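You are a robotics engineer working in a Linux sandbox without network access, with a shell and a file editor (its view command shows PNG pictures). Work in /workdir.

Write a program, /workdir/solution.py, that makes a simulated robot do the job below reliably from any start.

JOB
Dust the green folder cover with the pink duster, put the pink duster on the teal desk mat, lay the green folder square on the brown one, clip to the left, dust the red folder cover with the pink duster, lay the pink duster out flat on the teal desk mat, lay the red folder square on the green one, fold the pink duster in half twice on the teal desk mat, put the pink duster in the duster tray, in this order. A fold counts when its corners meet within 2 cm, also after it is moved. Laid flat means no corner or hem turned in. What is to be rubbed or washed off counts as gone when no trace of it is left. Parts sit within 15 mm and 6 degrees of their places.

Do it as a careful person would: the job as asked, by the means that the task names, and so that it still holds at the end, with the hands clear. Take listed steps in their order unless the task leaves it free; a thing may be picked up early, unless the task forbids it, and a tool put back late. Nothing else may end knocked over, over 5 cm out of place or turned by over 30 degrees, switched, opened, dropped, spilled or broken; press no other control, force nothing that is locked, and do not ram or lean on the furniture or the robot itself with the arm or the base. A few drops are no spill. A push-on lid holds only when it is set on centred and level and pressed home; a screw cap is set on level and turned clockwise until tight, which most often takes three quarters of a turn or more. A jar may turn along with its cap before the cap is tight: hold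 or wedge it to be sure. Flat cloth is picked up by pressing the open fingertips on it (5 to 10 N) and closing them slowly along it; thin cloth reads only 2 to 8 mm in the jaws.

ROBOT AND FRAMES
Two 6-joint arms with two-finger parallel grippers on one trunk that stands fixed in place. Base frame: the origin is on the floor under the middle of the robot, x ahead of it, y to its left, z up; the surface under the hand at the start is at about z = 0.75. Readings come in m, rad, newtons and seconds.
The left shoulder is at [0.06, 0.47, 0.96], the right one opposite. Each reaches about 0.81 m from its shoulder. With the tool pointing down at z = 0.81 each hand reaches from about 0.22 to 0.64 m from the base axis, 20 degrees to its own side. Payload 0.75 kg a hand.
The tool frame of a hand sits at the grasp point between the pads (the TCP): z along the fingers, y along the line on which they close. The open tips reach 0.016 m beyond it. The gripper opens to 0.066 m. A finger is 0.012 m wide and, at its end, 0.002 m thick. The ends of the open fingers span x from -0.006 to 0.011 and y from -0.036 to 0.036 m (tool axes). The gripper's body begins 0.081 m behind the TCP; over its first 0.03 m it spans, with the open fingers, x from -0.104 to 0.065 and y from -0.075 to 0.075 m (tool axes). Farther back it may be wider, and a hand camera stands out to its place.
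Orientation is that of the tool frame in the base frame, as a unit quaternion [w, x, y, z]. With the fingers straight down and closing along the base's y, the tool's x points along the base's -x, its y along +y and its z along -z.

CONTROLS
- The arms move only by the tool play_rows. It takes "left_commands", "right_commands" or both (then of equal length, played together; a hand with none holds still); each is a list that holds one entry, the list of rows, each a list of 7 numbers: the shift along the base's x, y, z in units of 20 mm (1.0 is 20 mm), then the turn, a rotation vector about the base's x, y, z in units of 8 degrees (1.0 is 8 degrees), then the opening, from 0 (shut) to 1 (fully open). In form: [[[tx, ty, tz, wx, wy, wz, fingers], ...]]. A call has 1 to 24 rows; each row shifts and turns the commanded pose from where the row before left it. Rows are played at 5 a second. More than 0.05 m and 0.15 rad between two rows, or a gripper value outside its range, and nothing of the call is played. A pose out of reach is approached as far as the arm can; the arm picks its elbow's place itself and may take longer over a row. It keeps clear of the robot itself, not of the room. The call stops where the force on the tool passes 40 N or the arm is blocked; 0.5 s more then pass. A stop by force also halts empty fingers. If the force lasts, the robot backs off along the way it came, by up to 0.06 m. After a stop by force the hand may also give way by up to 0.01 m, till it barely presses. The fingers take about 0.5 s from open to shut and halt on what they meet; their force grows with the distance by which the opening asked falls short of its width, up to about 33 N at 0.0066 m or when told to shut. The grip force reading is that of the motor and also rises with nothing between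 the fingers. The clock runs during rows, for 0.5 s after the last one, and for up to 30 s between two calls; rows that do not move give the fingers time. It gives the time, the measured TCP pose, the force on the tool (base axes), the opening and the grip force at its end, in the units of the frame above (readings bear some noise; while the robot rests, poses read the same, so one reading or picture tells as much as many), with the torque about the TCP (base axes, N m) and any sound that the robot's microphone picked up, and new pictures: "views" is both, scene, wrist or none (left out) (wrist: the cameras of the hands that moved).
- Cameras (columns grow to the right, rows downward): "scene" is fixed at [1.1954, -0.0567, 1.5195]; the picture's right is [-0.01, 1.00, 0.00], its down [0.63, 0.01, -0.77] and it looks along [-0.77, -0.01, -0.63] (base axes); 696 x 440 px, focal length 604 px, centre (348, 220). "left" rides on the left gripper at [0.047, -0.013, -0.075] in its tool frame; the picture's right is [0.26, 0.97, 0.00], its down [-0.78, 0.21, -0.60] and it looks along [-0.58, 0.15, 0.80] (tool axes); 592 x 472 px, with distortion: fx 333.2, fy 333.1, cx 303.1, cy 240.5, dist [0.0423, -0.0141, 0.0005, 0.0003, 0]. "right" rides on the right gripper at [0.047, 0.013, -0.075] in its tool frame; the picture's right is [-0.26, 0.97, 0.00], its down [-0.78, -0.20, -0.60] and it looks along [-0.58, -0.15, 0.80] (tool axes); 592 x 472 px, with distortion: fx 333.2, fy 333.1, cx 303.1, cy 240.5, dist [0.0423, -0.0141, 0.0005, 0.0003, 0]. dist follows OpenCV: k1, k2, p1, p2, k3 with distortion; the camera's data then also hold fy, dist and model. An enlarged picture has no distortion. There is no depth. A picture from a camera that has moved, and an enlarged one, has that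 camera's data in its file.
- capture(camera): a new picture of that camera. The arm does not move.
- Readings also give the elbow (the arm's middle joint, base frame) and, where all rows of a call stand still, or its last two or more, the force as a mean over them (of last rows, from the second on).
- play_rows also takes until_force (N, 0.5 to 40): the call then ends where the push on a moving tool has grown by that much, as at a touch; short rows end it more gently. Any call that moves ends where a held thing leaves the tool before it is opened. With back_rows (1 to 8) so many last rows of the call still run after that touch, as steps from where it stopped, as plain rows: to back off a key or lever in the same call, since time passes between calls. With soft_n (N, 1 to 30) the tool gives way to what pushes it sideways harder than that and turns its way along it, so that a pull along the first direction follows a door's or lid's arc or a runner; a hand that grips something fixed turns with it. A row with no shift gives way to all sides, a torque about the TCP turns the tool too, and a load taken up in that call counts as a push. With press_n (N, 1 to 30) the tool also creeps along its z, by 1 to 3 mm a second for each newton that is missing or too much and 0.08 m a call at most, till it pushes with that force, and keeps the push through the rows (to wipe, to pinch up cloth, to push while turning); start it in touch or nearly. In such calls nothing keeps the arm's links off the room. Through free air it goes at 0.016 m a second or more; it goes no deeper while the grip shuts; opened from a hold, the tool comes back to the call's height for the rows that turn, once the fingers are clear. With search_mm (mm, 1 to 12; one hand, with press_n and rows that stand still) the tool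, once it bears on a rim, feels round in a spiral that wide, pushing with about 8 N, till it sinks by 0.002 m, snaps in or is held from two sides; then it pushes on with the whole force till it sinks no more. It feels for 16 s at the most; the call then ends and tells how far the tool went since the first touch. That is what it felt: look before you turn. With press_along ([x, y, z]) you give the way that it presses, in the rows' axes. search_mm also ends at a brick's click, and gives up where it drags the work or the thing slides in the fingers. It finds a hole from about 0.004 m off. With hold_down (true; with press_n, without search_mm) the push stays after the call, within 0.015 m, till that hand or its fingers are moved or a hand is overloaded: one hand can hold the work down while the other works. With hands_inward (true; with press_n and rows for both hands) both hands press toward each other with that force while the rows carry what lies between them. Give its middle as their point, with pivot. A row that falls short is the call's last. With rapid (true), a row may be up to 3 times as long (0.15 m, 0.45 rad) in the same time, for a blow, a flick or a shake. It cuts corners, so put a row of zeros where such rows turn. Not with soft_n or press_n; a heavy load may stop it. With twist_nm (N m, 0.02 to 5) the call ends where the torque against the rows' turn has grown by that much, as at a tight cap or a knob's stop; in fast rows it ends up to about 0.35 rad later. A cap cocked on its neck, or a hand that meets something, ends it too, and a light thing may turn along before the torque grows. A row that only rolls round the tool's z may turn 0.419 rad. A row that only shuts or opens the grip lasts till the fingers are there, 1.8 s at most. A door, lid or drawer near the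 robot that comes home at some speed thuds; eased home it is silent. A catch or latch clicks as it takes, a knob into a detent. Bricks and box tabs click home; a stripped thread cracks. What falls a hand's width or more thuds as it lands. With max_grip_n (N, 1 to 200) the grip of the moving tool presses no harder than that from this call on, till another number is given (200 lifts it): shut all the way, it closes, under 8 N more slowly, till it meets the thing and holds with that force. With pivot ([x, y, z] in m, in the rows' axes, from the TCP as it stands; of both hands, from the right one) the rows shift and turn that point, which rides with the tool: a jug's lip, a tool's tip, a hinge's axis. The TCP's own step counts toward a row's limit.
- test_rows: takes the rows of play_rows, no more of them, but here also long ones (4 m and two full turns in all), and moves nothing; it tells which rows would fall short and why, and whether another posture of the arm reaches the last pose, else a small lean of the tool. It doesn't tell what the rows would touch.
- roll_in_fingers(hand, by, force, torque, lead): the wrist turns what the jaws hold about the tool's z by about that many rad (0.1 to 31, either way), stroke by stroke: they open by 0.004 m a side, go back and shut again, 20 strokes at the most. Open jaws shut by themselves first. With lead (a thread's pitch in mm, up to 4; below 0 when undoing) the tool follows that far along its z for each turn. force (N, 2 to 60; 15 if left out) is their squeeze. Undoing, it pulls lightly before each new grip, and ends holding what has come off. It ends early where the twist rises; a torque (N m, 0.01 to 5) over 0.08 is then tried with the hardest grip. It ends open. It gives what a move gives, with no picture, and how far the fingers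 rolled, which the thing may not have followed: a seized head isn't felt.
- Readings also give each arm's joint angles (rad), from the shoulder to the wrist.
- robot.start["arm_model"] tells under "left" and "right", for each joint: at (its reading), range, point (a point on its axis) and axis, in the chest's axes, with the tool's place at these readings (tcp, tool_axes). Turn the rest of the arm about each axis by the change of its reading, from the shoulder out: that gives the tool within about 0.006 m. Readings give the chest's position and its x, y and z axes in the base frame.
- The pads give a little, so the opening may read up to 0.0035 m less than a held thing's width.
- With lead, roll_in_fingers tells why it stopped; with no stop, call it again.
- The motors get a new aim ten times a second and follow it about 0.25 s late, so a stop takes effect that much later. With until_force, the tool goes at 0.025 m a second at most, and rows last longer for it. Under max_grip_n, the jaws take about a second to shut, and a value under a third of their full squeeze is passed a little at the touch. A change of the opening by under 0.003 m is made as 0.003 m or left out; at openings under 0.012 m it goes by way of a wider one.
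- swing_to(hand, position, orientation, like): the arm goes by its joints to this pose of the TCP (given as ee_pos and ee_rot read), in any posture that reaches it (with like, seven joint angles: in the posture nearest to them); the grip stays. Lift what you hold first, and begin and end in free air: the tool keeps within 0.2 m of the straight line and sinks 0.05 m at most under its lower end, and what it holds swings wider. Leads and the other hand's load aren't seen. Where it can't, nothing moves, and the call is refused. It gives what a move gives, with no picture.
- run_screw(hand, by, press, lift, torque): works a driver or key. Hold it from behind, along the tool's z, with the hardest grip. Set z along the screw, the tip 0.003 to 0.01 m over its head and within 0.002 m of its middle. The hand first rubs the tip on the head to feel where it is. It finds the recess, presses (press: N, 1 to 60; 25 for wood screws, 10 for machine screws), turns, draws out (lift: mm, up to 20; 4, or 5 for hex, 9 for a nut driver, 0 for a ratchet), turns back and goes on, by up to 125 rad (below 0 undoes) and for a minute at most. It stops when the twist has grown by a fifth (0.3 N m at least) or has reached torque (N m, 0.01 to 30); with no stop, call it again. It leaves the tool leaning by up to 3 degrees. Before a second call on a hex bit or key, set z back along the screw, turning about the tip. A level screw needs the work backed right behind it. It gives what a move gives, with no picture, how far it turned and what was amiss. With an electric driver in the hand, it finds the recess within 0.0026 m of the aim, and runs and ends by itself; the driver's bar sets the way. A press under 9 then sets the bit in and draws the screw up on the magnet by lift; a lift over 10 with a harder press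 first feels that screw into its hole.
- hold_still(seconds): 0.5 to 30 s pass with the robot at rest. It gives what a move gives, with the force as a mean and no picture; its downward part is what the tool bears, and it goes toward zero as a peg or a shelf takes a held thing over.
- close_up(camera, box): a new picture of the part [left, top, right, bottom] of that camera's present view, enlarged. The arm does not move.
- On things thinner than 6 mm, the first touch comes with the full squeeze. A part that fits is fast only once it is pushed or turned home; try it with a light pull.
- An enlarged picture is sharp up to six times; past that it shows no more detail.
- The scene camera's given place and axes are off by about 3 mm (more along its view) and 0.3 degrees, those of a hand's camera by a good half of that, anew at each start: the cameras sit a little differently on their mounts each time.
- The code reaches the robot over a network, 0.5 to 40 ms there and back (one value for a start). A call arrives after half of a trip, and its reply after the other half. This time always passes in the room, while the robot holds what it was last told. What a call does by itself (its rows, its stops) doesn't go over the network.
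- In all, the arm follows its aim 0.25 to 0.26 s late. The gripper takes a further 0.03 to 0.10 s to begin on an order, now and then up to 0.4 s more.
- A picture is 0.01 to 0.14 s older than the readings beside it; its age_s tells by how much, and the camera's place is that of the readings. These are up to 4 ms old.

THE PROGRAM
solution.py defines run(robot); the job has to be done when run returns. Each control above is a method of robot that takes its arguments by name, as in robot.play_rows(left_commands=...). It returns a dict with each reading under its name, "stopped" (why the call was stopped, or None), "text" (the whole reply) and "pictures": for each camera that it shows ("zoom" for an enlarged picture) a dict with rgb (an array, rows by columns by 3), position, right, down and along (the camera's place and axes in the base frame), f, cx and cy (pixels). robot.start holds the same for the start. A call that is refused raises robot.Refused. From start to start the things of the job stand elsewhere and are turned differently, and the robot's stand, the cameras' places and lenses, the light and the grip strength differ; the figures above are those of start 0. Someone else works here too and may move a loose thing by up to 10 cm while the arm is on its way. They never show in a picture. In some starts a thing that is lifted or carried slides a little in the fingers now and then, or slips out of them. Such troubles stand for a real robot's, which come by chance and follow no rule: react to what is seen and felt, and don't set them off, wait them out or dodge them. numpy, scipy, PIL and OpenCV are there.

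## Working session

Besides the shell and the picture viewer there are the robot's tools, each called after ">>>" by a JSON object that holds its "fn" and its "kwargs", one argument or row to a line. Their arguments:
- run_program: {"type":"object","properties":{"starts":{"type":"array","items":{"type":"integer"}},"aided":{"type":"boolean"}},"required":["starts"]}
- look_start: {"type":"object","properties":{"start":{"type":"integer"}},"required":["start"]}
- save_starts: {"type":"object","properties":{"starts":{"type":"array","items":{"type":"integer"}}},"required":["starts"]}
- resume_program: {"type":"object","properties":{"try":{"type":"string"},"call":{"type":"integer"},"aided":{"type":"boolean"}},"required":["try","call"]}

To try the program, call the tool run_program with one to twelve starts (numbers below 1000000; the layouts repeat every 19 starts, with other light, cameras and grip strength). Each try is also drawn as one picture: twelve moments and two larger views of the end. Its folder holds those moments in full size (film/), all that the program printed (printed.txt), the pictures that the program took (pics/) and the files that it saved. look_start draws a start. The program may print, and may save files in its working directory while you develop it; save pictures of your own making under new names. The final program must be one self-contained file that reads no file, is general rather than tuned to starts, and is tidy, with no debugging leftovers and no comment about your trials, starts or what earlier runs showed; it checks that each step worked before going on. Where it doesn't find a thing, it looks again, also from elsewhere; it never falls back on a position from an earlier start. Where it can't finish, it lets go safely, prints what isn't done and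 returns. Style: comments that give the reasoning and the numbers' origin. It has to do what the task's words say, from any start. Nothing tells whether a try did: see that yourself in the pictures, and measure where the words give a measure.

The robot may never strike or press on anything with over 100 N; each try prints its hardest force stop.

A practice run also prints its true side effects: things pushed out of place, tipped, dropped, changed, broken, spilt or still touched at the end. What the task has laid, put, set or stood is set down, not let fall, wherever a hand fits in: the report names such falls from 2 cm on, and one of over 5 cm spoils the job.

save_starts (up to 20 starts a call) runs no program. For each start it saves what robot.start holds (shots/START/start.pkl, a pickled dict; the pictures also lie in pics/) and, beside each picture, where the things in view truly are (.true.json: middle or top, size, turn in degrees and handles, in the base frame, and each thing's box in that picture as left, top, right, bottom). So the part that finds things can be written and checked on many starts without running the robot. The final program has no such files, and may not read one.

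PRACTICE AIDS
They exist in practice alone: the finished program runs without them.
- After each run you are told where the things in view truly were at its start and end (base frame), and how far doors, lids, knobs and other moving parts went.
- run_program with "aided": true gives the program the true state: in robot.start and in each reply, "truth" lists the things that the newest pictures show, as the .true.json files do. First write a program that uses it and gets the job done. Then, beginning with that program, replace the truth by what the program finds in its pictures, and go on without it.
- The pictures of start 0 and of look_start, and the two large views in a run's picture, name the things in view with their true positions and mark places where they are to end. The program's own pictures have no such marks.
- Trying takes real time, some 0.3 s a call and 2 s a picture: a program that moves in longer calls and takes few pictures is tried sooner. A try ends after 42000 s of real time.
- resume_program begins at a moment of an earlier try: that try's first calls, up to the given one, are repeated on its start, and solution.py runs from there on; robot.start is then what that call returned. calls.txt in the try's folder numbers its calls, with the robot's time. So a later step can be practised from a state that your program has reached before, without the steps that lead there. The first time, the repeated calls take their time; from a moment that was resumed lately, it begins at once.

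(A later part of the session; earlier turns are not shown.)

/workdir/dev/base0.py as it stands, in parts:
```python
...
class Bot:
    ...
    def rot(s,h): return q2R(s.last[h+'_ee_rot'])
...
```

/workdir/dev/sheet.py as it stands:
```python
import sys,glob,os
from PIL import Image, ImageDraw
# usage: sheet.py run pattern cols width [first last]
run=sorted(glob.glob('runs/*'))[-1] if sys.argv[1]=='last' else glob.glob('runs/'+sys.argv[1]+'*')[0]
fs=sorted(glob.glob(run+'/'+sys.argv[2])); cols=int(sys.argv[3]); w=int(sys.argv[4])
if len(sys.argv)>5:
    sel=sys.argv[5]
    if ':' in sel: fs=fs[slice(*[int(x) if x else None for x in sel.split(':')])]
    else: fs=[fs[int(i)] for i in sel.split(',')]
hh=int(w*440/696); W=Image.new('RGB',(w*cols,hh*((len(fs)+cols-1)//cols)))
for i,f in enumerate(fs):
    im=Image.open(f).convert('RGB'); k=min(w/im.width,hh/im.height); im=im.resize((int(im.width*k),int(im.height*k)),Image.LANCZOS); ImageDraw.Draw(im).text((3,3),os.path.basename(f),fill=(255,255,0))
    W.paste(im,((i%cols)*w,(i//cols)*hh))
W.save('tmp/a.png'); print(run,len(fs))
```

```bash
cd /workdir; cat $(ls -d runs/* | tail -1)/printed.txt | cut -c1-200 | head -8; python3 dev/sheet.py last 'pics/*' 3 464 2>/dev/null || python3 dev/sheet.py last 'pics/*.png' 3 464 3:
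```

```text
away     rt=11 t=2.2 r p=[ 0.3005 -0.3997  1.0575] e=[0.5 0.3 7.5] r=[ 1.   0.3 -0.1] F=[6.0, 2.6, 3.9] w=0.066 g=0.2 
over     rt=26 t=5.7 l p=[0.4973 0.0178 0.8412] e=[-2.7  5.8 -8.8] r=[0.7 0.4 0. ] F=[-10.5, 13.4, 1.3] w=0.053 g=0.1 
down     rt=40 t=7.7 l p=[0.5009 0.0137 0.7764] e=[ 0.9  1.7 21.4] r=[ 0.  -1.2 -0.1] F=[-16.0, 17.6, 25.2] w=0.0519 g=0.1 
shut     rt=70 t=10.2 l p=[0.5028 0.0073 0.7764] e=[ 2.8 -4.7 21.4] r=[-1.2 -2.2 -0.7] F=[-6.3, 8.8, 18.0] w=0.009 g=32.3 
lift     rt=104 t=12.2 l p=[0.4938 0.0173 0.8527] e=[ -6.2   5.3 -27.3] r=[ 1.8  1.2 -0.1] F=[2.4, -2.1, -4.8] w=0.0066 g=23.4 
lift     rt=124 t=13.6 l p=[0.4805 0.0315 0.9579] e=[  20.5  -28.5 -142.1] r=[  0.5 -15.2   0. ] F=[-6.2, 7.4, -0.7] w=0.0064 g=23.1 
over     rt=147 t=15.8 l p=[0.4617 0.2404 0.9554] e=[  21.7  -29.6 -144.6] r=[  0.5 -14.5   0.1] F=[7.4, -6.7, -0.4] w=0.0064 g=23.6 
lower    rt=180 t=17.5 l p=[0.4684 0.2125 0.8388] e=[  28.4  -27.5 -111.2] r=[ -1.3 -17.5   0.2] F=[-10.6, 7.2, 26.8] w=0.007 g=25.9 
runs/004_start0 12
```

View /workdir/tmp/a.png

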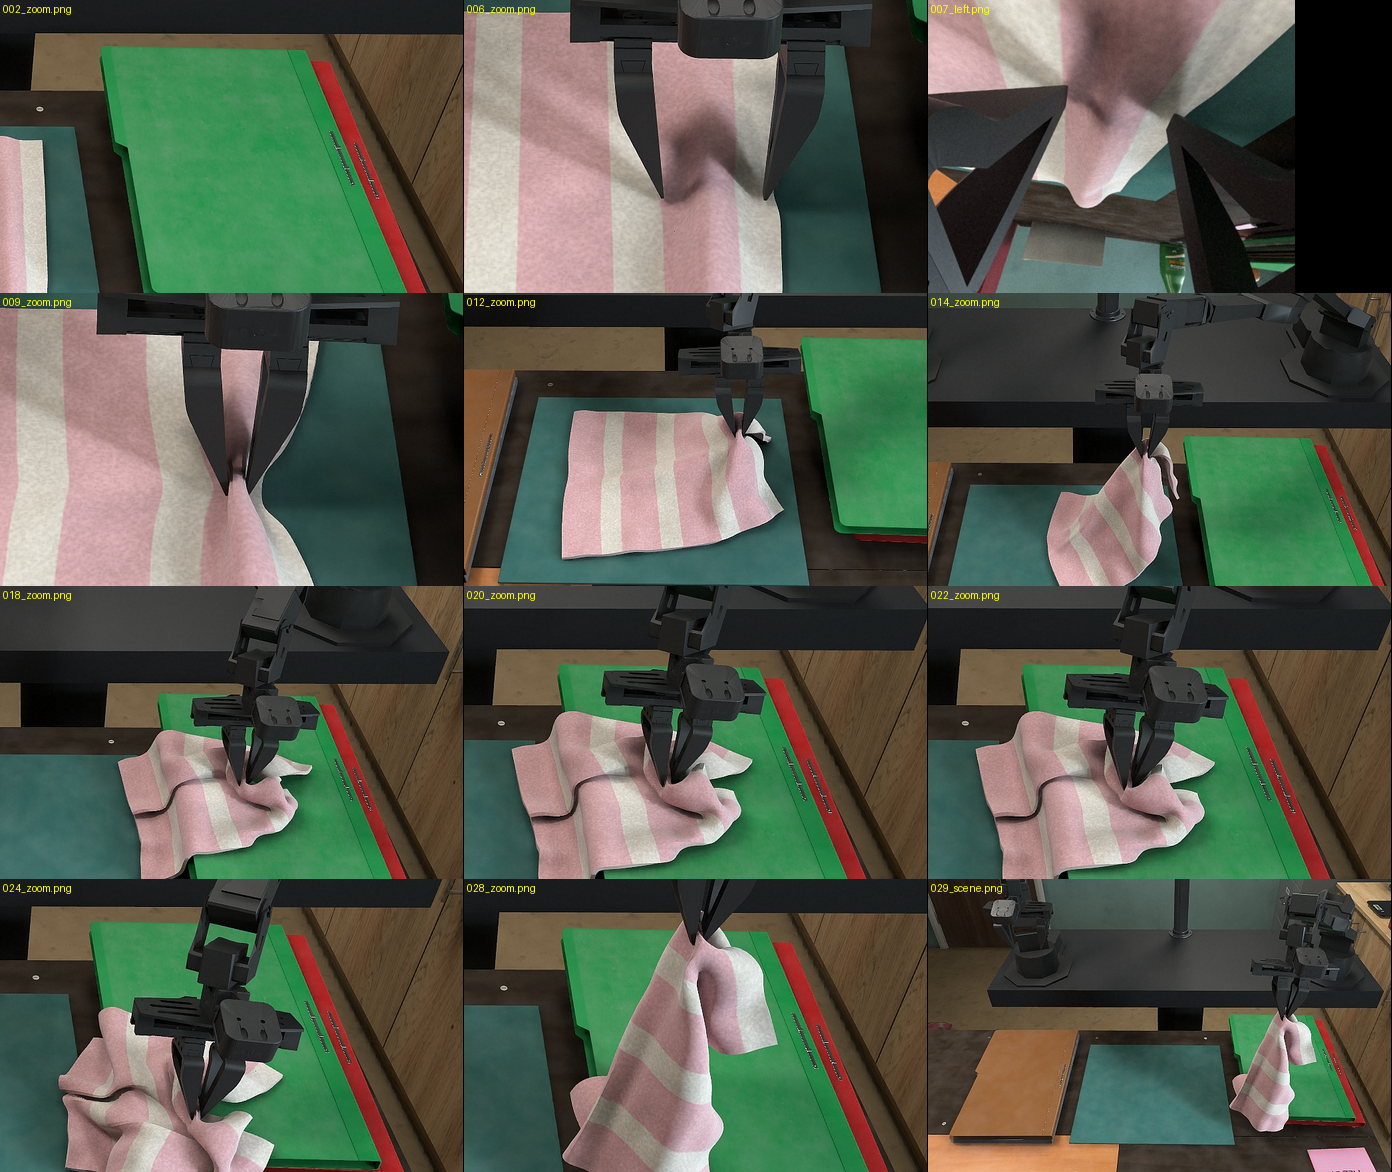

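```bash
cd /workdir; R=$(ls -d runs/* | tail -1); ls $R; cat $R/printed.txt | tail -n +6 | head -9| cut -c1-420; python3 - <<'EOF'
import pickle,numpy as np,cv2
L=pickle.load(open('/workdir/runs/004_start0/log.pkl','rb'))
print(L[5][2]['text'])
a=cv2.imread('/workdir/runs/004_start0/pics/002_zoom.png').astype('f4'); b=cv2.imread('/workdir/runs/004_start0/pics/028_zoom.png').astype('f4')
def f(x):
    x=cv2.GaussianBlur(x,(0,0),1.5); r=x[...,2]/(x[...,1]+1); return cv2.applyColorMap(np.clip((r-0.15)/0.5*255,0,255).astype('u1'),cv2.COLORMAP_TURBO)
cv2.imwrite('/workdir/tmp/a.png',np.hstack([f(a),f(b)]))
EOF
```

```text
calls.txt
film
film.png
log.pkl
pics
printed.txt
solution.py
lift     rt=124 t=13.6 l p=[0.4805 0.0315 0.9579] e=[  20.5  -28.5 -142.1] r=[  0.5 -15.2   0. ] F=[-6.2, 7.4, -0.7] w=0.0064 g=23.1 
over     rt=147 t=15.8 l p=[0.4617 0.2404 0.9554] e=[  21.7  -29.6 -144.6] r=[  0.5 -14.5   0.1] F=[7.4, -6.7, -0.4] w=0.0064 g=23.6 
lower    rt=180 t=17.5 l p=[0.4684 0.2125 0.8388] e=[  28.4  -27.5 -111.2] r=[ -1.3 -17.5   0.2] F=[-10.6, 7.2, 26.8] w=0.007 g=25.9 
lower    rt=201 t=18.5 l p=[0.4772 0.2091 0.8402] e=[ 37.2 -70.9   0.2] r=[ -2.8 -20.3  -0.3] F=[0.3, -0.1, 1.8] w=0.0051 g=18.6 stopped in row 3 (left hand): the force on the tool passed its limit at 54 N (the readings are from after the stop); the commanded pose is now the measured one
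press    rt=220 t=19.7 l p=[0.4822 0.2051 0.838 ] e=[ 42.2 -74.9  23. ] r=[ -3.8 -21.6  -0.3] F=[-6.2, 4.0, 22.3] w=0.0046 g=32.7 
wipe     rt=281 t=22.0 l p=[0.5901 0.1878 0.8376] e=[ 30.1 -92.2  22.6] r=[ -4.5 -21.4  -1.3] F=[-13.9, 3.0, 18.2] w=0.0044 g=32.8 
up       rt=329 t=24.7 l p=[0.5958 0.2062 1.0534] e=[ 35.8 -73.8 -61.6] r=[ -2.5 -18.9   0.1] F=[-5.8, 2.5, -1.3] w=0.0044 g=32.8 
away     rt=338 t=25.7 l p=[0.5758 0.1713 1.0532] e=[155.8 171.3 -66.8] r=[ -2.4 -18.9  -0.8] F=[-1.9, 1.1, 0.8] w=0.0044 g=33.1 
[{'name': 'pink duster', 'centre': [0.581, 0.168, 0.922], 'corners': [[0.664, 0.143, 0.805], [0.617, 0.241, 0.965], [0.496, 0.216, 0.939], [0.51, 0.109, 0.794]], 'top_z': 1.054, 'own_corners': [[0.589, 0.218, 0.957], [0.51, 0.109, 0.794], [0.641, 0.202, 0.784], [0.617, 0.241, 0.965]], 'lies_open': 0.23}, {'name': 'green folder cover', 'centre': [0.445, 0.233, 0.812], 'handles': [[0.356, 0.128, 0.812]], 'moves': 'turn
time_s: 13.6
left_ee_pos: [0.4805, 0.0315, 0.9579]
left_ee_rot: [0.132, 0.0, 0.991, 0.004]
left_force: [-6.2, 7.4, -0.7]
left_torque: [-0.03, -0.08, 0.13]
left_gripper_width: 0.0064
left_grasp_force: 23.1
left_joint angles: [0.874, 1.007, 0.0, 0.29, -0.208, 1.677, 0.834]
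left_elbow: [0.2431, 0.2511, 1.07]
left hand out of reach, approached as far as the arm can: row 4 (row 4: the arm is stretched; short by 0.025 m and 0.052 rad)
right_ee_pos: [0.2991, -0.4008, 1.0566]
right_ee_rot: [-0.008, -0.004, 1.0, -0.001]
right_force: [3.5, 1.5, 1.6]
right_torque: [-0.01, 0.05, -0.06]
right_gripper_width: 0.066
right_grasp_force: 0.1
right_joint angles: [0.279, -0.353, 0.0, 1.943, 0.003, 1.569, 0.271]
right_elbow: [0.0137, -0.4829, 1.2622]
left joints allow a turn about the tool's z of: [3.84, -2.094]
chest position: [0.0, 0.0001, 0.9601]
chest axes: [[1.0, 0.0, 0.0], [0.0, 1.0, 0.0], [0.0, 0.0, 1.0]]
```

View /workdir/tmp/a.png

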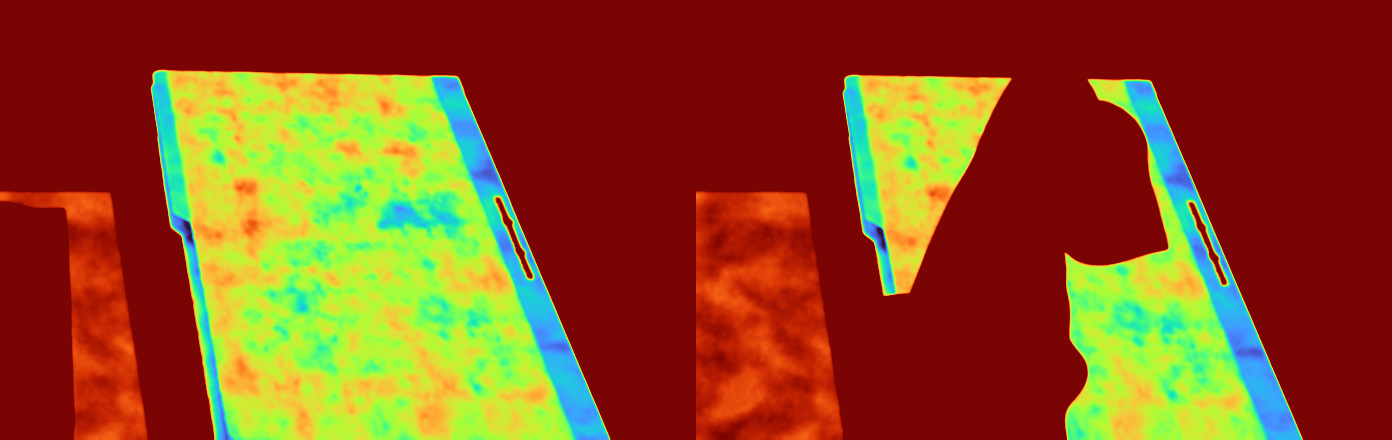

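```bash
cd /workdir; cat > dev/m_kin.py <<'EOF'
import numpy as np
import cv2
from scipy import ndimage, optimize
from scipy.spatial.transform import Rotation

LEFT, RIGHT = "left", "right"
X, Y, Z = np.eye(3)
TIP = 0.016             # the fingertips lie this far beyond the TCP
JAW = 0.066             # full opening

# Link lengths and joint ranges as given in robot.start["arm_model"].
SHOULDER = {LEFT: np.array([0.06, 0.47, 0.96]), RIGHT: np.array([0.06, -0.47, 0.96])}
UPPER_ARM, FOREARM, HAND = 0.3059, 0.3000, 0.1997
UPPER_ARM_AT_ZERO = 1.3747          # elevation of the upper arm when its joint reads zero
JOINT_LOW = np.array([-3.05, -1.81, 0.035, -3.05, -1.83, -3.05])
JOINT_HIGH = np.array([3.05, 1.22, 3.10, 3.05, 2.19, 3.05])
LINK_TO_TOOL = np.array([[0.0, 0, 1], [0, 1, 0], [-1, 0, 0]])
WRIST_REACH = 0.590                 # short of the stretched arm (0.606), where it cannot be steered
DOWN = np.diag([-1.0, 1.0, -1.0])   # fingers down, closing along y


def vec(*values):
    return np.array(values, float)


def unit(v):
    return np.asarray(v, float) / np.linalg.norm(v)


def turn(axis, angle):
    return Rotation.from_rotvec(np.asarray(axis, float) * angle).as_matrix()


def turn_between(a, b):
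    """Rotation vector, in base axes, that takes orientation a to b."""
    return Rotation.from_matrix(b @ a.T).as_rotvec()


def forward(side, q):
    """TCP, tool axes and Jacobian for joint angles in the right arm's sense."""
    yaw = turn(Z, q[0])
    upper = yaw @ turn(Y, q[1] - UPPER_ARM_AT_ZERO)
    fore = yaw @ turn(Y, q[1] + q[2] - np.pi / 2)
    link = fore @ turn(X, q[3]) @ turn(Y, q[4])
    shoulder = SHOULDER[side]
    elbow = shoulder + UPPER_ARM * upper[:, 0]
    wrist = elbow + FOREARM * fore[:, 0]
    tcp = wrist + HAND * link[:, 0]
    axes = [Z, yaw[:, 1], yaw[:, 1], fore[:, 0], link[:, 1], link[:, 0]]
    points = [shoulder, shoulder, elbow, wrist, wrist, wrist]
    jacobian = np.array([np.r_[np.cross(a, tcp - p), a] for a, p in zip(axes, points)]).T
    return tcp, link @ turn(X, q[5]) @ LINK_TO_TOOL, jacobian


def inverse(side, tcp, rot):
    """Joint angles with the elbow up and the wrist bent downward."""
    to_wrist = tcp - HAND * rot[:, 2] - SHOULDER[side]
    length = min(np.linalg.norm(to_wrist), UPPER_ARM + FOREARM - 1e-6)
    slope = np.arctan2(to_wrist[2], np.hypot(*to_wrist[:2]))
    upper = slope + np.arccos((UPPER_ARM**2 + length**2 - FOREARM**2) / (2 * UPPER_ARM * length))
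    fore = slope - np.arccos((FOREARM**2 + length**2 - UPPER_ARM**2) / (2 * FOREARM * length))
    yaw = np.arctan2(to_wrist[1], to_wrist[0])
    wrist = (turn(Z, yaw) @ turn(Y, -fore)).T @ rot @ LINK_TO_TOOL.T
    pitch = UPPER_ARM_AT_ZERO - upper
    return np.r_[yaw, pitch, np.pi / 2 - pitch - fore, Rotation.from_matrix(wrist).as_euler("XYX")]
EOF
cat > dev/fitk.py <<'EOF'
import sys,pickle; sys.path.insert(0,'dev')
from m_kin import *
np.set_printoptions(precision=3,suppress=True,linewidth=200)
L=pickle.load(open('runs/004_start0/log.pkl','rb'))
for h,c,r,kw,full in L[:5]:
    q=np.array(r[h+'_joint angles'])[[0,1,3,4,5,6]]
    if h=='left': q=q*[-1,1,1,-1,1,-1]
    p,R,J=forward(h,q); e=r[h+'_ee_rot']; Rm=Rotation.from_quat([*e[1:],e[0]]).as_matrix()
    qm=inverse(h,np.array(r[h+'_ee_pos']),Rm); qc=inverse(h,c[0],c[1])
    tau=J.T@np.r_[r[h+'_force'],r[h+'_torque']]
    print(h,(p-r[h+'_ee_pos'])*1000,qm-q,'\n   dq',q-qc,'tau',tau,'k',tau/(q-qc))
EOF
python3 dev/fitk.py
```

```text
right [-0.139  0.222  0.292] [-0.001  0.001 -0.    -0.001  0.     0.002] 
   dq [-0.014  0.    -0.026  0.019  0.025 -0.015] tau [ 0.102 -0.196 -2.339  0.2   -1.138  0.1  ] k [  -7.386 -603.324   88.747   10.395  -45.352   -6.514]
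left [-0.052  0.311 -0.37 ] [-0.001 -0.001  0.001  0.002 -0.002 -0.002] 
   dq [ 0.003 -0.013  0.054  0.004 -0.024 -0.007] tau [ 1.034  1.157  3.555 -0.189  3.145  0.036] k [ 398.426  -89.499   66.259  -49.81  -132.194   -4.816]
left [-0.019 -0.279  0.654] [ 0.     0.     0.002  0.001 -0.001 -0.002] 
   dq [-0.002 -0.054  0.04   0.019  0.004 -0.004] tau [  0.234 -11.186  -1.67    0.635   3.634   0.246] k [-97.43  205.264 -41.876  33.333 995.248 -57.083]
left [-0.195 -0.105 -0.217] [ 0.    -0.001  0.002  0.001 -0.001  0.   ] 
   dq [-0.005 -0.047  0.034  0.024 -0.024 -0.011] tau [ 0.979 -9.484 -3.254  0.906  1.231 -0.034] k [-181.206  199.689  -96.054   37.648  -50.537    2.977]
left [-0.344 -0.405 -0.029] [ 0.001 -0.002  0.004  0.    -0.003 -0.002] 
   dq [-0.004  0.012  0.062  0.008 -0.032 -0.015] tau [ 0.247  2.546  0.822 -0.162 -0.486 -0.095] k [-56.129 210.349  13.173 -21.088  15.048   6.331]
```

```bash
cd /workdir; cat > dev/m_move.py <<'EOF'


# ----------------------------------------------------------------------------- moving

ROW_SHIFT, ROW_TURN = 0.020, np.radians(8)      # units of a row
MAX_SHIFT, MAX_TURN = 0.045, 0.14               # per row, just under the robot's limits
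ROWS_PER_CALL = 24


def pointing(yaw=0.0, lean=0.0, toward=0.0):
    """Fingers down, closing along y turned by yaw, the tips leaning toward an azimuth (degrees)."""
    azimuth = np.radians(toward)
    axis = vec(np.sin(azimuth), -np.cos(azimuth), 0)
    return turn(axis, np.radians(lean)) @ turn(Z, np.radians(yaw)) @ DOWN


def wrist_distance(side, tip, rot):
    return np.linalg.norm(tip - (HAND + TIP) * rot[:, 2] - SHOULDER[side])


def within_reach(side, tip, rot, axis=None):
    """The orientation, leant outward (about axis, if given) no more than reaching the tip needs."""
    outward = unit(tip - SHOULDER[side])
    best = np.cross(rot[:, 2], outward)
    axis = unit(best) if axis is None else unit(axis) * np.sign(axis @ best)
    leant = [turn(axis, a) @ rot for a in np.radians(np.arange(0, 75, 0.5))]
    distances = np.array([wrist_distance(side, tip, r) for r in leant])
    good = np.flatnonzero(distances <= WRIST_REACH)
    return leant[good[0] if len(good) else distances.argmin()]


class Path:
    """Poses of the point between the fingertips, one for each row."""

    def __init__(self, hand):
        self.side = hand.side
        self.tip, self.rot, self.grip = hand.aim, hand.aim_rot, hand.grip
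        self.poses = []

    def to(self, tip=None, rot=None, grip=None, step=MAX_SHIFT, rows=1):
        tip = self.tip if tip is None else np.array(tip, float)
        rot = within_reach(self.side, tip, self.rot if rot is None else rot)
        grip = self.grip if grip is None else grip
        shift, rotation = tip - self.tip, turn_between(self.rot, rot)
        rows = int(np.ceil(max(rows, np.linalg.norm(shift) / step, np.linalg.norm(rotation) / 0.11) - 1e-6))
        for share in np.arange(1, rows + 1) / rows:
            place = self.tip + share * shift
            self.poses.append((place, within_reach(self.side, place, turn(rotation, share) @ self.rot),
                               self.grip + share * (grip - self.grip)))
        self.tip, self.rot, self.grip = tip, rot, grip
        return self

    def by(self, shift, **how):
        return self.to(self.tip + shift, **how)


class Hand:
    """One arm: its latest readings, and its aim, which the soft joints follow only roughly."""

    def __init__(self, robot, side):
        self.robot, self.side = robot, side
        self.read(robot.start)
        self.aim, self.aim_rot, self.grip = self.tip, self.rot, min(self.width, JAW)

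    def read(self, reply):
        w, x, y, z = reply[self.side + "_ee_rot"]
        self.rot = Rotation.from_quat([x, y, z, w]).as_matrix()
        self.tip = np.array(reply[self.side + "_ee_pos"]) + TIP * self.rot[:, 2]
        self.force = np.array(reply.get(self.side + "_mean force") or reply[self.side + "_force"])
        self.width = reply[self.side + "_gripper_width"]

    def path(self):
        return Path(self)

    def rows(self, poses):
        rows, tcp, rot = [], self.aim - TIP * self.aim_rot[:, 2], self.aim_rot
        for tip, next_rot, grip in poses:
            shift, rotation = tip - TIP * next_rot[:, 2] - tcp, turn_between(rot, next_rot)
            shift *= min(1, 0.0499 / max(np.linalg.norm(shift), 1e-9))
            rotation *= min(1, 0.149 / max(np.linalg.norm(rotation), 1e-9))
            rows.append([*(shift / ROW_SHIFT).tolist(), *(rotation / ROW_TURN).tolist(), float(np.clip(grip / JAW, 0, 1))])
            tcp, rot = tcp + shift, turn(rotation, 1) @ rot
        return rows, tcp + TIP * rot[:, 2], rot

    def play(self, path, **options):
        """Follow the path; returns why it ended early, or None."""
        for first in range(0, len(path.poses), ROWS_PER_CALL):
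            poses = path.poses[first:first + ROWS_PER_CALL]
            rows, end, end_rot = self.rows(poses)
            reply = self.robot.play_rows(**{self.side + "_commands": [rows]}, **options)
            self.read(reply)
            start = self.aim
            self.aim, self.aim_rot, self.grip = end, end_rot, poses[-1][2]
            why = reply["stopped"] or ("out of reach" if "out of reach" in reply["text"] else None)
            if why and "row's line" in why:
                line = unit(end - start)
                self.aim = start + line * ((self.tip - start) @ line)
            elif why:
                self.aim, self.aim_rot = self.tip, self.rot
            trace(self, reply, options)
            if why:
                return why
        return None

    def to(self, tip=None, rot=None, grip=None, step=MAX_SHIFT, rows=1, **options):
        return self.play(self.path().to(tip, rot, grip, step, rows), **options)

    def by(self, shift, **how):
        return self.to(self.aim + shift, **how)
EOF
cat > dev/m_dbg.py <<'EOF'


import time, pickle, sys
np.set_printoptions(precision=4,suppress=True,linewidth=200)
LOG=[]; T0=time.time(); LAST={}
def trace(h,l,options):
    s=h.side; LAST.update(l)
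    LOG.append((s,h.aim,h.aim_rot,{k:v for k,v in l.items() if k!='pictures'},options)); pickle.dump(LOG,open('log.pkl','wb'))
    f=sys._getframe(2)
    while f.f_code.co_name in('to','by','play'): f=f.f_back
    extra=(l['stopped'] or '')[:90]+' '.join(x[:110] for x in l['text'].split('\n') if 'reach' in x or 'sound' in x or 'heard' in x)
    print(f"{f.f_code.co_name[:10]}:{f.f_lineno} rt={time.time()-T0:.0f} t={l['time_s']:.1f} {s[0]} tip={np.round(h.tip*1000).astype(int)} e={np.round((h.tip-h.aim)*1000).astype(int)} lean={np.degrees(np.arccos(-h.rot[2,2])):.0f} F={np.round(h.force).astype(int)} w={h.width*1000:.1f} g={l[s+'_grasp_force']:.0f} {extra}",flush=True)
def zoom(robot,c,r=.15):
    if 'cam' not in LAST: LAST['cam']=robot.start['pictures']['scene'] if 'scene' in robot.start.get('pictures',{}) else robot.capture(camera='scene')['pictures']['scene']
    p=LAST['cam']
    d=np.array(c)-p['position']; a=d@p['along']; u=p['cx']+p['f']*(d@p['right'])/a; v=p['cy']+p['f']*(d@p['down'])/a; k=p['f']*r/a
    return robot.close_up(camera='scene',box=[int(max(0,u-k)),int(max(0,v-k*.63)),int(min(696,u+k)),int(min(440,v+k*.63))])
def truth(reply,name):
    return [t for t in reply['truth'] if t['name']==name and 'centre' in t][0]
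EOF
cat > dev/t3.py <<'EOF'
def run(robot):
    L,Rr=Hand(robot,LEFT),Hand(robot,RIGHT)
    d=truth(robot.start,'pink duster'); g=truth(robot.start,'green folder')
    G=np.array(g['centre']); G[2]=.813; oc=np.array(d['own_corners'])
    variant={444:0,463:1,436:2,458:3}[int(round(G[0]*1000))]; print('variant',variant)
    zoom(robot,G,.3)
    P=oc[0]*.6+oc[3]*.4+vec(0,-.042,0); P[2]=.757
    R=within_reach(LEFT,P+.02*Z,DOWN,Y)
    L.play(L.path().to(P+.08*Z,R,.055).to(P-.008*Z,step=.02).to(grip=0,rows=6))
    a=G+vec(-.13,.04,0)
    L.play(L.path().to(P+.12*Z,step=.03).to(a+.12*Z,DOWN))
    depth=[-.012,.004,.012,.012][variant]; step=[.025,.025,.025,.045][variant]
    L.to(a-depth*Z,step=.02)
    zoom(robot,G,.3)
    L.by(vec(.26,0,0),step=step)
    zoom(robot,G,.3)
    L.play(L.path().by(.14*Z).to(vec(G[0]-.05,G[1]-.27,.92)))
    zoom(robot,G,.3)
EOF
cat dev/m_kin.py dev/m_move.py dev/m_dbg.py dev/t3.py > solution.py
```

```text
(no output)
```

>>> {"fn": "run_program", "kwargs": {
  "starts": [0,2,3,7],
  "aided": true
}}

```text
start 0: the program ran to its end; ended at 21 s after 9 calls; force stops 0; side effects: duster is still touched; picture: runs/005_start0/film.png
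truly, at the start (base frame, m): pink duster middle [0.499, -0.087, 0.759], its own corners [[0.365, 0.058, 0.758], [0.364, -0.234, 0.757], [0.633, -0.233, 0.757], [0.633, 0.045, 0.757]], 99% lying open; green folder cover middle [0.439, 0.236, 0.812], turned to -0.0 degrees (shut 0.0, open 182.0); teal desk mat top [0.499, -0.087, 0.754], turned -90.0 degrees; green folder middle [0.444, 0.249, 0.806], turned -92.0 degrees; red folder cover middle [0.44, 0.264, 0.798], turned to -0.0 degrees (shut 0.0, open 182.0); red folder middle [0.446, 0.277, 0.792], turned -93.0 degrees; teal desk mat middle [0.499, -0.087, 0.752], turned -90.0 degrees
truly, at the end (base frame, m): pink duster middle [0.405, 0.018, 0.82], its own corners [[0.315, 0.021, 0.873], [0.287, 0.097, 0.755], [0.551, 0.095, 0.761], [0.392, 0.042, 0.794]], 44% lying open; green folder cover middle [0.44, 0.236, 0.812], turned to -0.0 degrees (shut 0.0, open 182.0); teal desk mat top [0.499, -0.087, 0.754], turned -90.0 degrees; green folder middle [0.445, 0.249, 0.806], turned -92.0 degrees; red folder cover middle [0.441, 0.264, 0.798], turned to -0.0 degrees (shut 0.0, open 182.0); red folder middle [0.446, 0.277, 0.792], turned -93.0 degrees; teal desk mat middle [0.499, -0.087, 0.752], turned -90.0 degrees; stationery drawer middle [0.414, 0.0, 0.637], slid to 0.0 (shut 0.0, open 0.27); brown folder middle [0.48, -0.425, 0.771], turned -89.0 degrees; grey folder middle [0.48, -0.425, 0.757], turned -90.0 degrees
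truly, parts that move: green folder cover turns from 0 (shut) to 182 (open) degrees: -0 at the start, -0 to -0 on the way, -0 at the end; red folder cover turns from 0 (shut) to 182 (open) degrees: -0 at the start, -0 to -0 on the way, -0 at the end; stationery drawer slides from 0 (shut) to 270 (open) mm: 0 at the start, 0 to 0 on the way, 0 at the end
variant 0
run:202 rt=125 t=10.3 l tip=[477  12 760] e=[ 4  1 11] lean=14 F=[-5  7 13] w=5.9 g=14 
run:204 rt=168 t=13.5 l tip=[314 288 932] e=[ 0 -1 -1] lean=0 F=[ 5 -5  1] w=4.4 g=33 
run:206 rt=203 t=15.2 l tip=[313 288 830] e=[-1 -1  5] lean=1 F=[ 0 -2  5] w=4.4 g=33 
run:208 rt=257 t=18.1 l tip=[566 286 825] e=[-8 -3  0] lean=0 F=[-13   3   6] w=4.4 g=33 
run:210 rt=307 t=21.3 l tip=[390 -17 913] e=[-4  4 -7] lean=7 F=[-10  15  -3] w=4.4 g=33

start 2: the program ran to its end; ended at 21 s after 9 calls; force stops 0; side effects: duster is still touched; picture: runs/005_start2/film.png
truly, at the start (base frame, m): pink duster middle [0.48, -0.085, 0.759], its own corners [[0.346, 0.06, 0.758], [0.345, -0.232, 0.757], [0.614, -0.231, 0.757], [0.614, 0.047, 0.757]], 98% lying open; green folder cover middle [0.458, 0.258, 0.812], turned to -0.0 degrees (shut 0.0, open 182.0); teal desk mat top [0.48, -0.085, 0.754], turned -90.0 degrees; green folder middle [0.463, 0.272, 0.806], turned -89.0 degrees; red folder cover middle [0.458, 0.286, 0.798], turned to -0.0 degrees (shut 0.0, open 182.0); red folder middle [0.463, 0.3, 0.792], turned -90.0 degrees; teal desk mat middle [0.48, -0.085, 0.752], turned -90.0 degrees; stationery drawer middle [0.414, 0.0, 0.637], slid to 0.0 (shut 0.0, open 0.27); duster tray middle [0.463, 0.284, 0.767], turned -90.0 degrees
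truly, at the end (base frame, m): pink duster middle [0.442, 0.068, 0.821], its own corners [[0.383, 0.066, 0.85], [0.345, 0.11, 0.76], [0.486, 0.104, 0.755], [0.436, 0.085, 0.803]], 26% lying open; green folder cover middle [0.459, 0.258, 0.812], turned to -0.0 degrees (shut 0.0, open 182.0); teal desk mat top [0.48, -0.085, 0.754], turned -90.0 degrees; green folder middle [0.464, 0.271, 0.806], turned -89.0 degrees; red folder cover middle [0.459, 0.286, 0.798], turned to -0.0 degrees (shut 0.0, open 182.0); red folder middle [0.463, 0.3, 0.792], turned -90.0 degrees; teal desk mat middle [0.48, -0.085, 0.752], turned -90.0 degrees; stationery drawer middle [0.414, 0.0, 0.637], slid to 0.0 (shut 0.0, open 0.27); duster tray middle [0.463, 0.284, 0.767], turned -90.0 degrees; index card middle [0.71, 0.32, 0.751], turned -87.0 degrees
truly, parts that move: green folder cover turns from 0 (shut) to 182 (open) degrees: -0 at the start, -0 to -0 on the way, -0 at the end; red folder cover turns from 0 (shut) to 182 (open) degrees: -0 at the start, -0 to -0 on the way, -0 at the end; stationery drawer slides from 0 (shut) to 270 (open) mm: 0 at the start, 0 to 0 on the way, 0 at the end
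variant 1
run:202 rt=116 t=10.4 l tip=[456  12 758] e=[3 0 9] lean=9 F=[-2  3 10] w=5.9 g=12 
run:204 rt=154 t=13.6 l tip=[334 311 929] e=[ 1 -1 -4] lean=0 F=[ 7 -4  0] w=4.8 g=28 
run:206 rt=194 t=15.5 l tip=[333 311 819] e=[ 0 -1 10] lean=1 F=[-4  1 21] w=4.8 g=28 
run:208 rt=257 t=18.3 l tip=[585 302 819] e=[ -8 -10  10] lean=1 F=[-14   2  14] w=4.8 g=28 
run:210 rt=311 t=21.3 l tip=[431  39 917] e=[0 0 0] lean=5 F=[-11  13  -3] w=4.8 g=28 left hand out of reach, approached as far as the arm can: row 12 (row 12: the arm would meet the other arm; sh

start 3: the program ran to its end; ended at 13 s after 9 calls; force stops 0; side effects: stamp was pushed out of place; index card was pushed out of place; ink pad was pushed out of place; picture: runs/005_start3/film.png
truly, at the start (base frame, m): pink duster middle [0.441, -0.138, 0.759], its own corners [[0.302, 0.002, 0.758], [0.312, -0.29, 0.757], [0.581, -0.279, 0.757], [0.57, -0.001, 0.757]], 98% lying open; green folder cover middle [0.432, 0.202, 0.812], turned to -0.0 degrees (shut 0.0, open 182.0); teal desk mat top [0.441, -0.138, 0.754], turned -88.0 degrees; green folder middle [0.436, 0.216, 0.806], turned -85.0 degrees; red folder cover middle [0.43, 0.23, 0.798], turned to -0.0 degrees (shut 0.0, open 182.0); red folder middle [0.434, 0.244, 0.792], turned -86.0 degrees; teal desk mat middle [0.441, -0.138, 0.752], turned -88.0 degrees; index card middle [0.66, 0.27, 0.751], turned -87.0 degrees
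truly, at the end (base frame, m): pink duster middle [0.441, -0.138, 0.759], its own corners [[0.302, 0.002, 0.758], [0.312, -0.29, 0.757], [0.581, -0.279, 0.757], [0.57, -0.001, 0.757]], 98% lying open; green folder cover middle [0.679, 0.228, 0.812], turned to -0.0 degrees (shut 0.0, open 182.0); teal desk mat top [0.441, -0.138, 0.754], turned -88.0 degrees; green folder middle [0.682, 0.242, 0.806], turned -82.0 degrees; red folder cover middle [0.678, 0.251, 0.798], turned to -0.0 degrees (shut 0.0, open 182.0); red folder middle [0.681, 0.265, 0.792], turned -82.0 degrees; teal desk mat middle [0.441, -0.138, 0.752], turned -88.0 degrees; stationery drawer middle [0.364, -0.05, 0.637], slid to 0.0 (shut 0.0, open 0.27)
truly, parts that move: green folder cover turns from 0 (shut) to 182 (open) degrees: -0 at the start, -0 to -0 on the way, -0 at the end; red folder cover turns from 0 (shut) to 182 (open) degrees: -0 at the start, -0 to -0 on the way, -0 at the end; stationery drawer slides from 0 (shut) to 270 (open) mm: 0 at the start, 0 to 0 on the way, 0 at the end
variant 2
run:202 rt=12 t=2.7 l tip=[407   7 848] e=[0 0 0] lean=14 F=[-7 14  0] w=54.9 g=0 left hand out of reach, approached as far as the arm can: row 10 (row 10: the arm would meet the other arm; sh
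run:204 rt=17 t=4.0 l tip=[410   6 848] e=[0 0 0] lean=14 F=[-2  4  1] w=0.0 g=26 left hand out of reach, approached as far as the arm can: row 1 (row 1: the arm would meet the other arm; shor
run:206 rt=29 t=7.3 l tip=[300 235 814] e=[ -6 -21  13] lean=16 F=[ 5 -8  4] w=0.0 g=25 
run:208 rt=54 t=10.2 l tip=[549 234 810] e=[-17 -22   9] lean=14 F=[-12   3   6] w=0.0 g=26 
run:210 rt=71 t=13.0 l tip=[419   6 925] e=[0 0 0] lean=18 F=[-7 15 -2] w=0.0 g=25 left hand out of reach, approached as far as the arm can: row 11 (row 11: the arm would meet the other arm; sh

start 7: the program ran to its end; ended at 15 s after 9 calls; force stops 1, the hardest at 42 N; side effects: duster is still touched; picture: runs/005_start7/film.png
truly, at the start (base frame, m): pink duster middle [0.48, -0.085, 0.759], its own corners [[0.346, 0.06, 0.758], [0.345, -0.232, 0.757], [0.614, -0.231, 0.757], [0.614, 0.047, 0.757]], 98% lying open; green folder cover middle [0.454, 0.238, 0.812], turned to -0.0 degrees (shut 0.0, open 182.0); teal desk mat top [0.48, -0.085, 0.754], turned -90.0 degrees; green folder middle [0.458, 0.252, 0.806], turned -89.0 degrees; red folder cover middle [0.454, 0.266, 0.798], turned to -0.0 degrees (shut 0.0, open 182.0); red folder middle [0.458, 0.28, 0.792], turned -90.0 degrees; teal desk mat middle [0.48, -0.085, 0.752], turned -90.0 degrees; duster tray middle [0.458, 0.264, 0.767], turned -90.0 degrees; brown folder middle [0.48, -0.425, 0.771], turned -89.0 degrees; grey folder middle [0.48, -0.425, 0.757], turned -90.0 degrees
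truly, at the end (base frame, m): pink duster middle [0.379, 0.064, 0.821], its own corners [[0.366, 0.121, 0.879], [0.231, 0.069, 0.74], [0.487, 0.136, 0.754], [0.358, 0.059, 0.792]], 27% lying open; green folder cover middle [0.455, 0.238, 0.812], turned to -0.0 degrees (shut 0.0, open 182.0); teal desk mat top [0.48, -0.085, 0.754], turned -90.0 degrees; green folder middle [0.459, 0.252, 0.806], turned -89.0 degrees; red folder cover middle [0.454, 0.266, 0.798], turned to -0.0 degrees (shut 0.0, open 182.0); red folder middle [0.459, 0.28, 0.792], turned -90.0 degrees; teal desk mat middle [0.48, -0.085, 0.752], turned -90.0 degrees; duster tray middle [0.459, 0.264, 0.767], turned -90.0 degrees; brown folder middle [0.48, -0.425, 0.771], turned -89.0 degrees; grey folder middle [0.48, -0.425, 0.757], turned -90.0 degrees
truly, parts that move: green folder cover turns from 0 (shut) to 182 (open) degrees: -0 at the start, -0 to -0 on the way, -0 at the end; red folder cover turns from 0 (shut) to 182 (open) degrees: -0 at the start, -0 to -0 on the way, -0 at the end
variant 3
run:202 rt=61 t=6.7 l tip=[458  16 758] e=[4 3 9] lean=9 F=[-6  9 15] w=4.2 g=33 
run:204 rt=114 t=9.7 l tip=[327 291 930] e=[-1 -1 -3] lean=0 F=[ 6 -5  0] w=3.8 g=33 
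run:206 rt=142 t=11.6 l tip=[328 290 818] e=[ 0 -2 17] lean=2 F=[-9  5 37] w=3.8 g=33 
run:208 rt=161 t=12.4 l tip=[337 287 821] e=[0 0 0] lean=3 F=[ 7 -3  3] w=3.8 g=33 stopped in row 2 (left hand): the force on the tool passed its limit at 42 N (the readings
run:210 rt=217 t=15.2 l tip=[389  53 922] e=[0 0 0] lean=7 F=[-9 15 -3] w=3.8 g=33 left hand out of reach, approached as far as the arm can: row 11 (row 11: the arm would meet the other arm; sh
```

```bash
cd /workdir; ls runs
```

```text
002_start0
003_start0
004_start0
005_start0
005_start2
005_start3
005_start7
```

```bash
cd /workdir; cat > dev/dustmap.py <<'EOF'
import sys,glob,json,numpy as np,cv2
def load(f):
    p={k:np.array(v) if isinstance(v,list) else v for k,v in json.load(open(f[:-4]+'.json')).items()}; p['rgb']=cv2.imread(f)[...,::-1].copy(); return p
def rect(p,z,x0,x1,y0,y1,res):
    xs=np.arange(x1,x0,-res); ys=np.arange(y1,y0,-res)
    X,Y=np.meshgrid(xs,ys,indexing='ij'); D=np.stack([X,Y,np.full_like(X,z)],-1)-p['position']
    a=D@p['along']; u=p['cx']+p['f']*(D@p['right'])/a; v=p['cy']+p['f']*(D@p['down'])/a
    return cv2.remap(p['rgb'],u.astype('f4'),v.astype('f4'),cv2.INTER_LINEAR)
def ratio(x,red=False,lo=.15,hi=.65):
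    x=cv2.GaussianBlur(x.astype('f4'),(0,0),1.2); r=x[...,1]/(x[...,0]+1) if red else x[...,0]/(x[...,1]+1)
    return cv2.applyColorMap(np.clip((r-lo)/(hi-lo)*255,0,255).astype('u1'),cv2.COLORMAP_TURBO)[...,::-1]
EOF
python3 - <<'EOF'
import sys; sys.path.insert(0,'/workdir/dev')
from dustmap import *
rows=[]
for run,c in [('005_start0',(.444,.249)),('005_start2',(.463,.272))]:
    fs=sorted(glob.glob(f'/workdir/runs/{run}/pics/*zoom.png'))
    R=[rect(load(f),.813,c[0]-.2,c[0]+.2,c[1]-.14,c[1]+.13,.001) for f in fs]
    rows.append(np.hstack([ratio(R[0]),R[1],R[2],R[3],ratio(R[3])]))
cv2.imwrite('/workdir/tmp/a.png',np.vstack(rows)[...,::-1])
EOF
```

```text
(no output)
```

View /workdir/tmp/a.png

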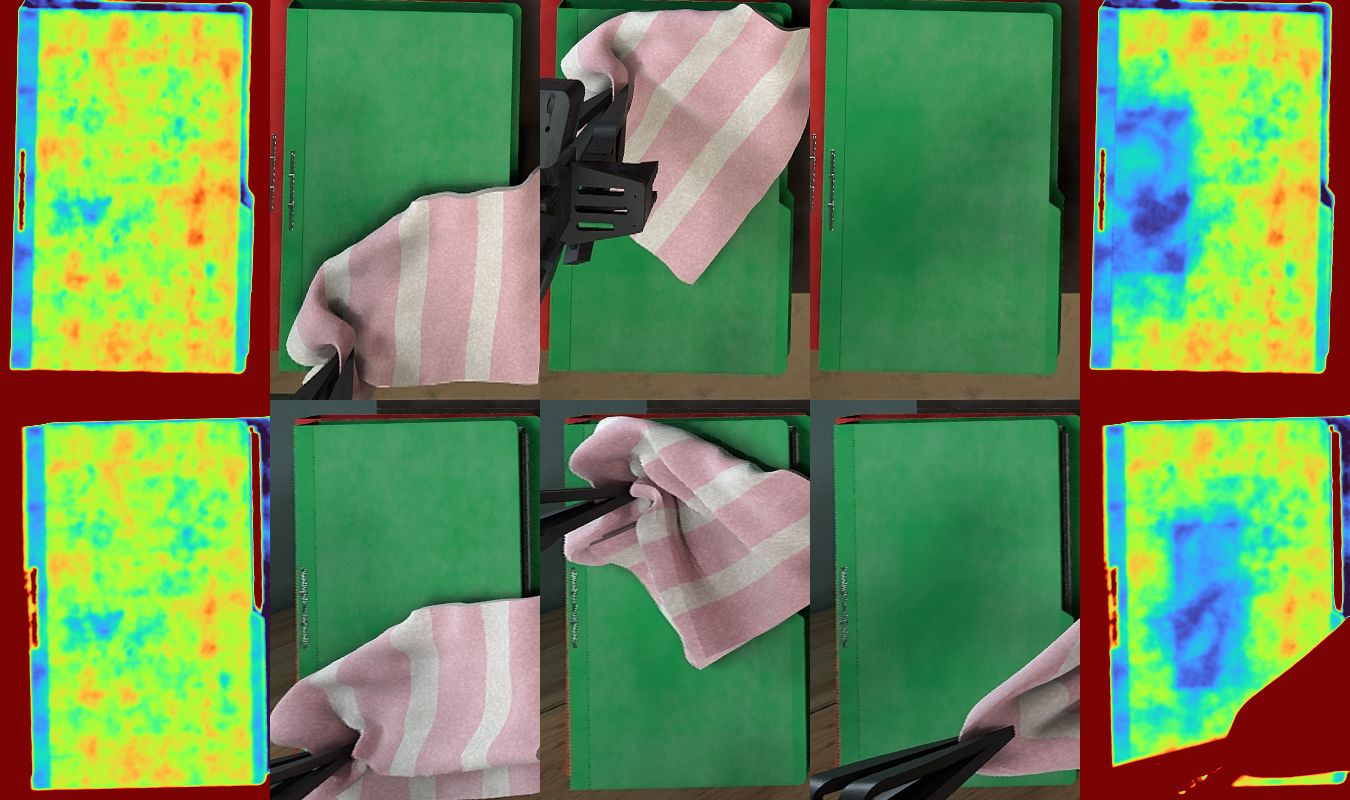

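```bash
cd /workdir; python3 - <<'EOF'
import sys; sys.path.insert(0,'/workdir/dev')
from dustmap import *
rows=[]
for run,c in [('005_start0',(.444,.249)),('005_start2',(.463,.272))]:
    fs=sorted(glob.glob(f'/workdir/runs/{run}/pics/*zoom.png'))
    R=[rect(load(f),.813,c[0]-.2,c[0]+.2,c[1]-.14,c[1]+.14,.0005).astype('f4') for f in fs]
    def r(x): x=cv2.GaussianBlur(x,(0,0),2); return x[...,0]/(x[...,1]+1)
    d=r(R[0])-r(R[3])
    im=cv2.applyColorMap(np.clip((d+.03)/.3*255,0,255).astype('u1'),cv2.COLORMAP_TURBO)[...,::-1].copy()
    rows.append(im)
cv2.imwrite('/workdir/tmp/a.png',np.hstack(rows)[...,::-1])
EOF
```

```text
(no output)
```

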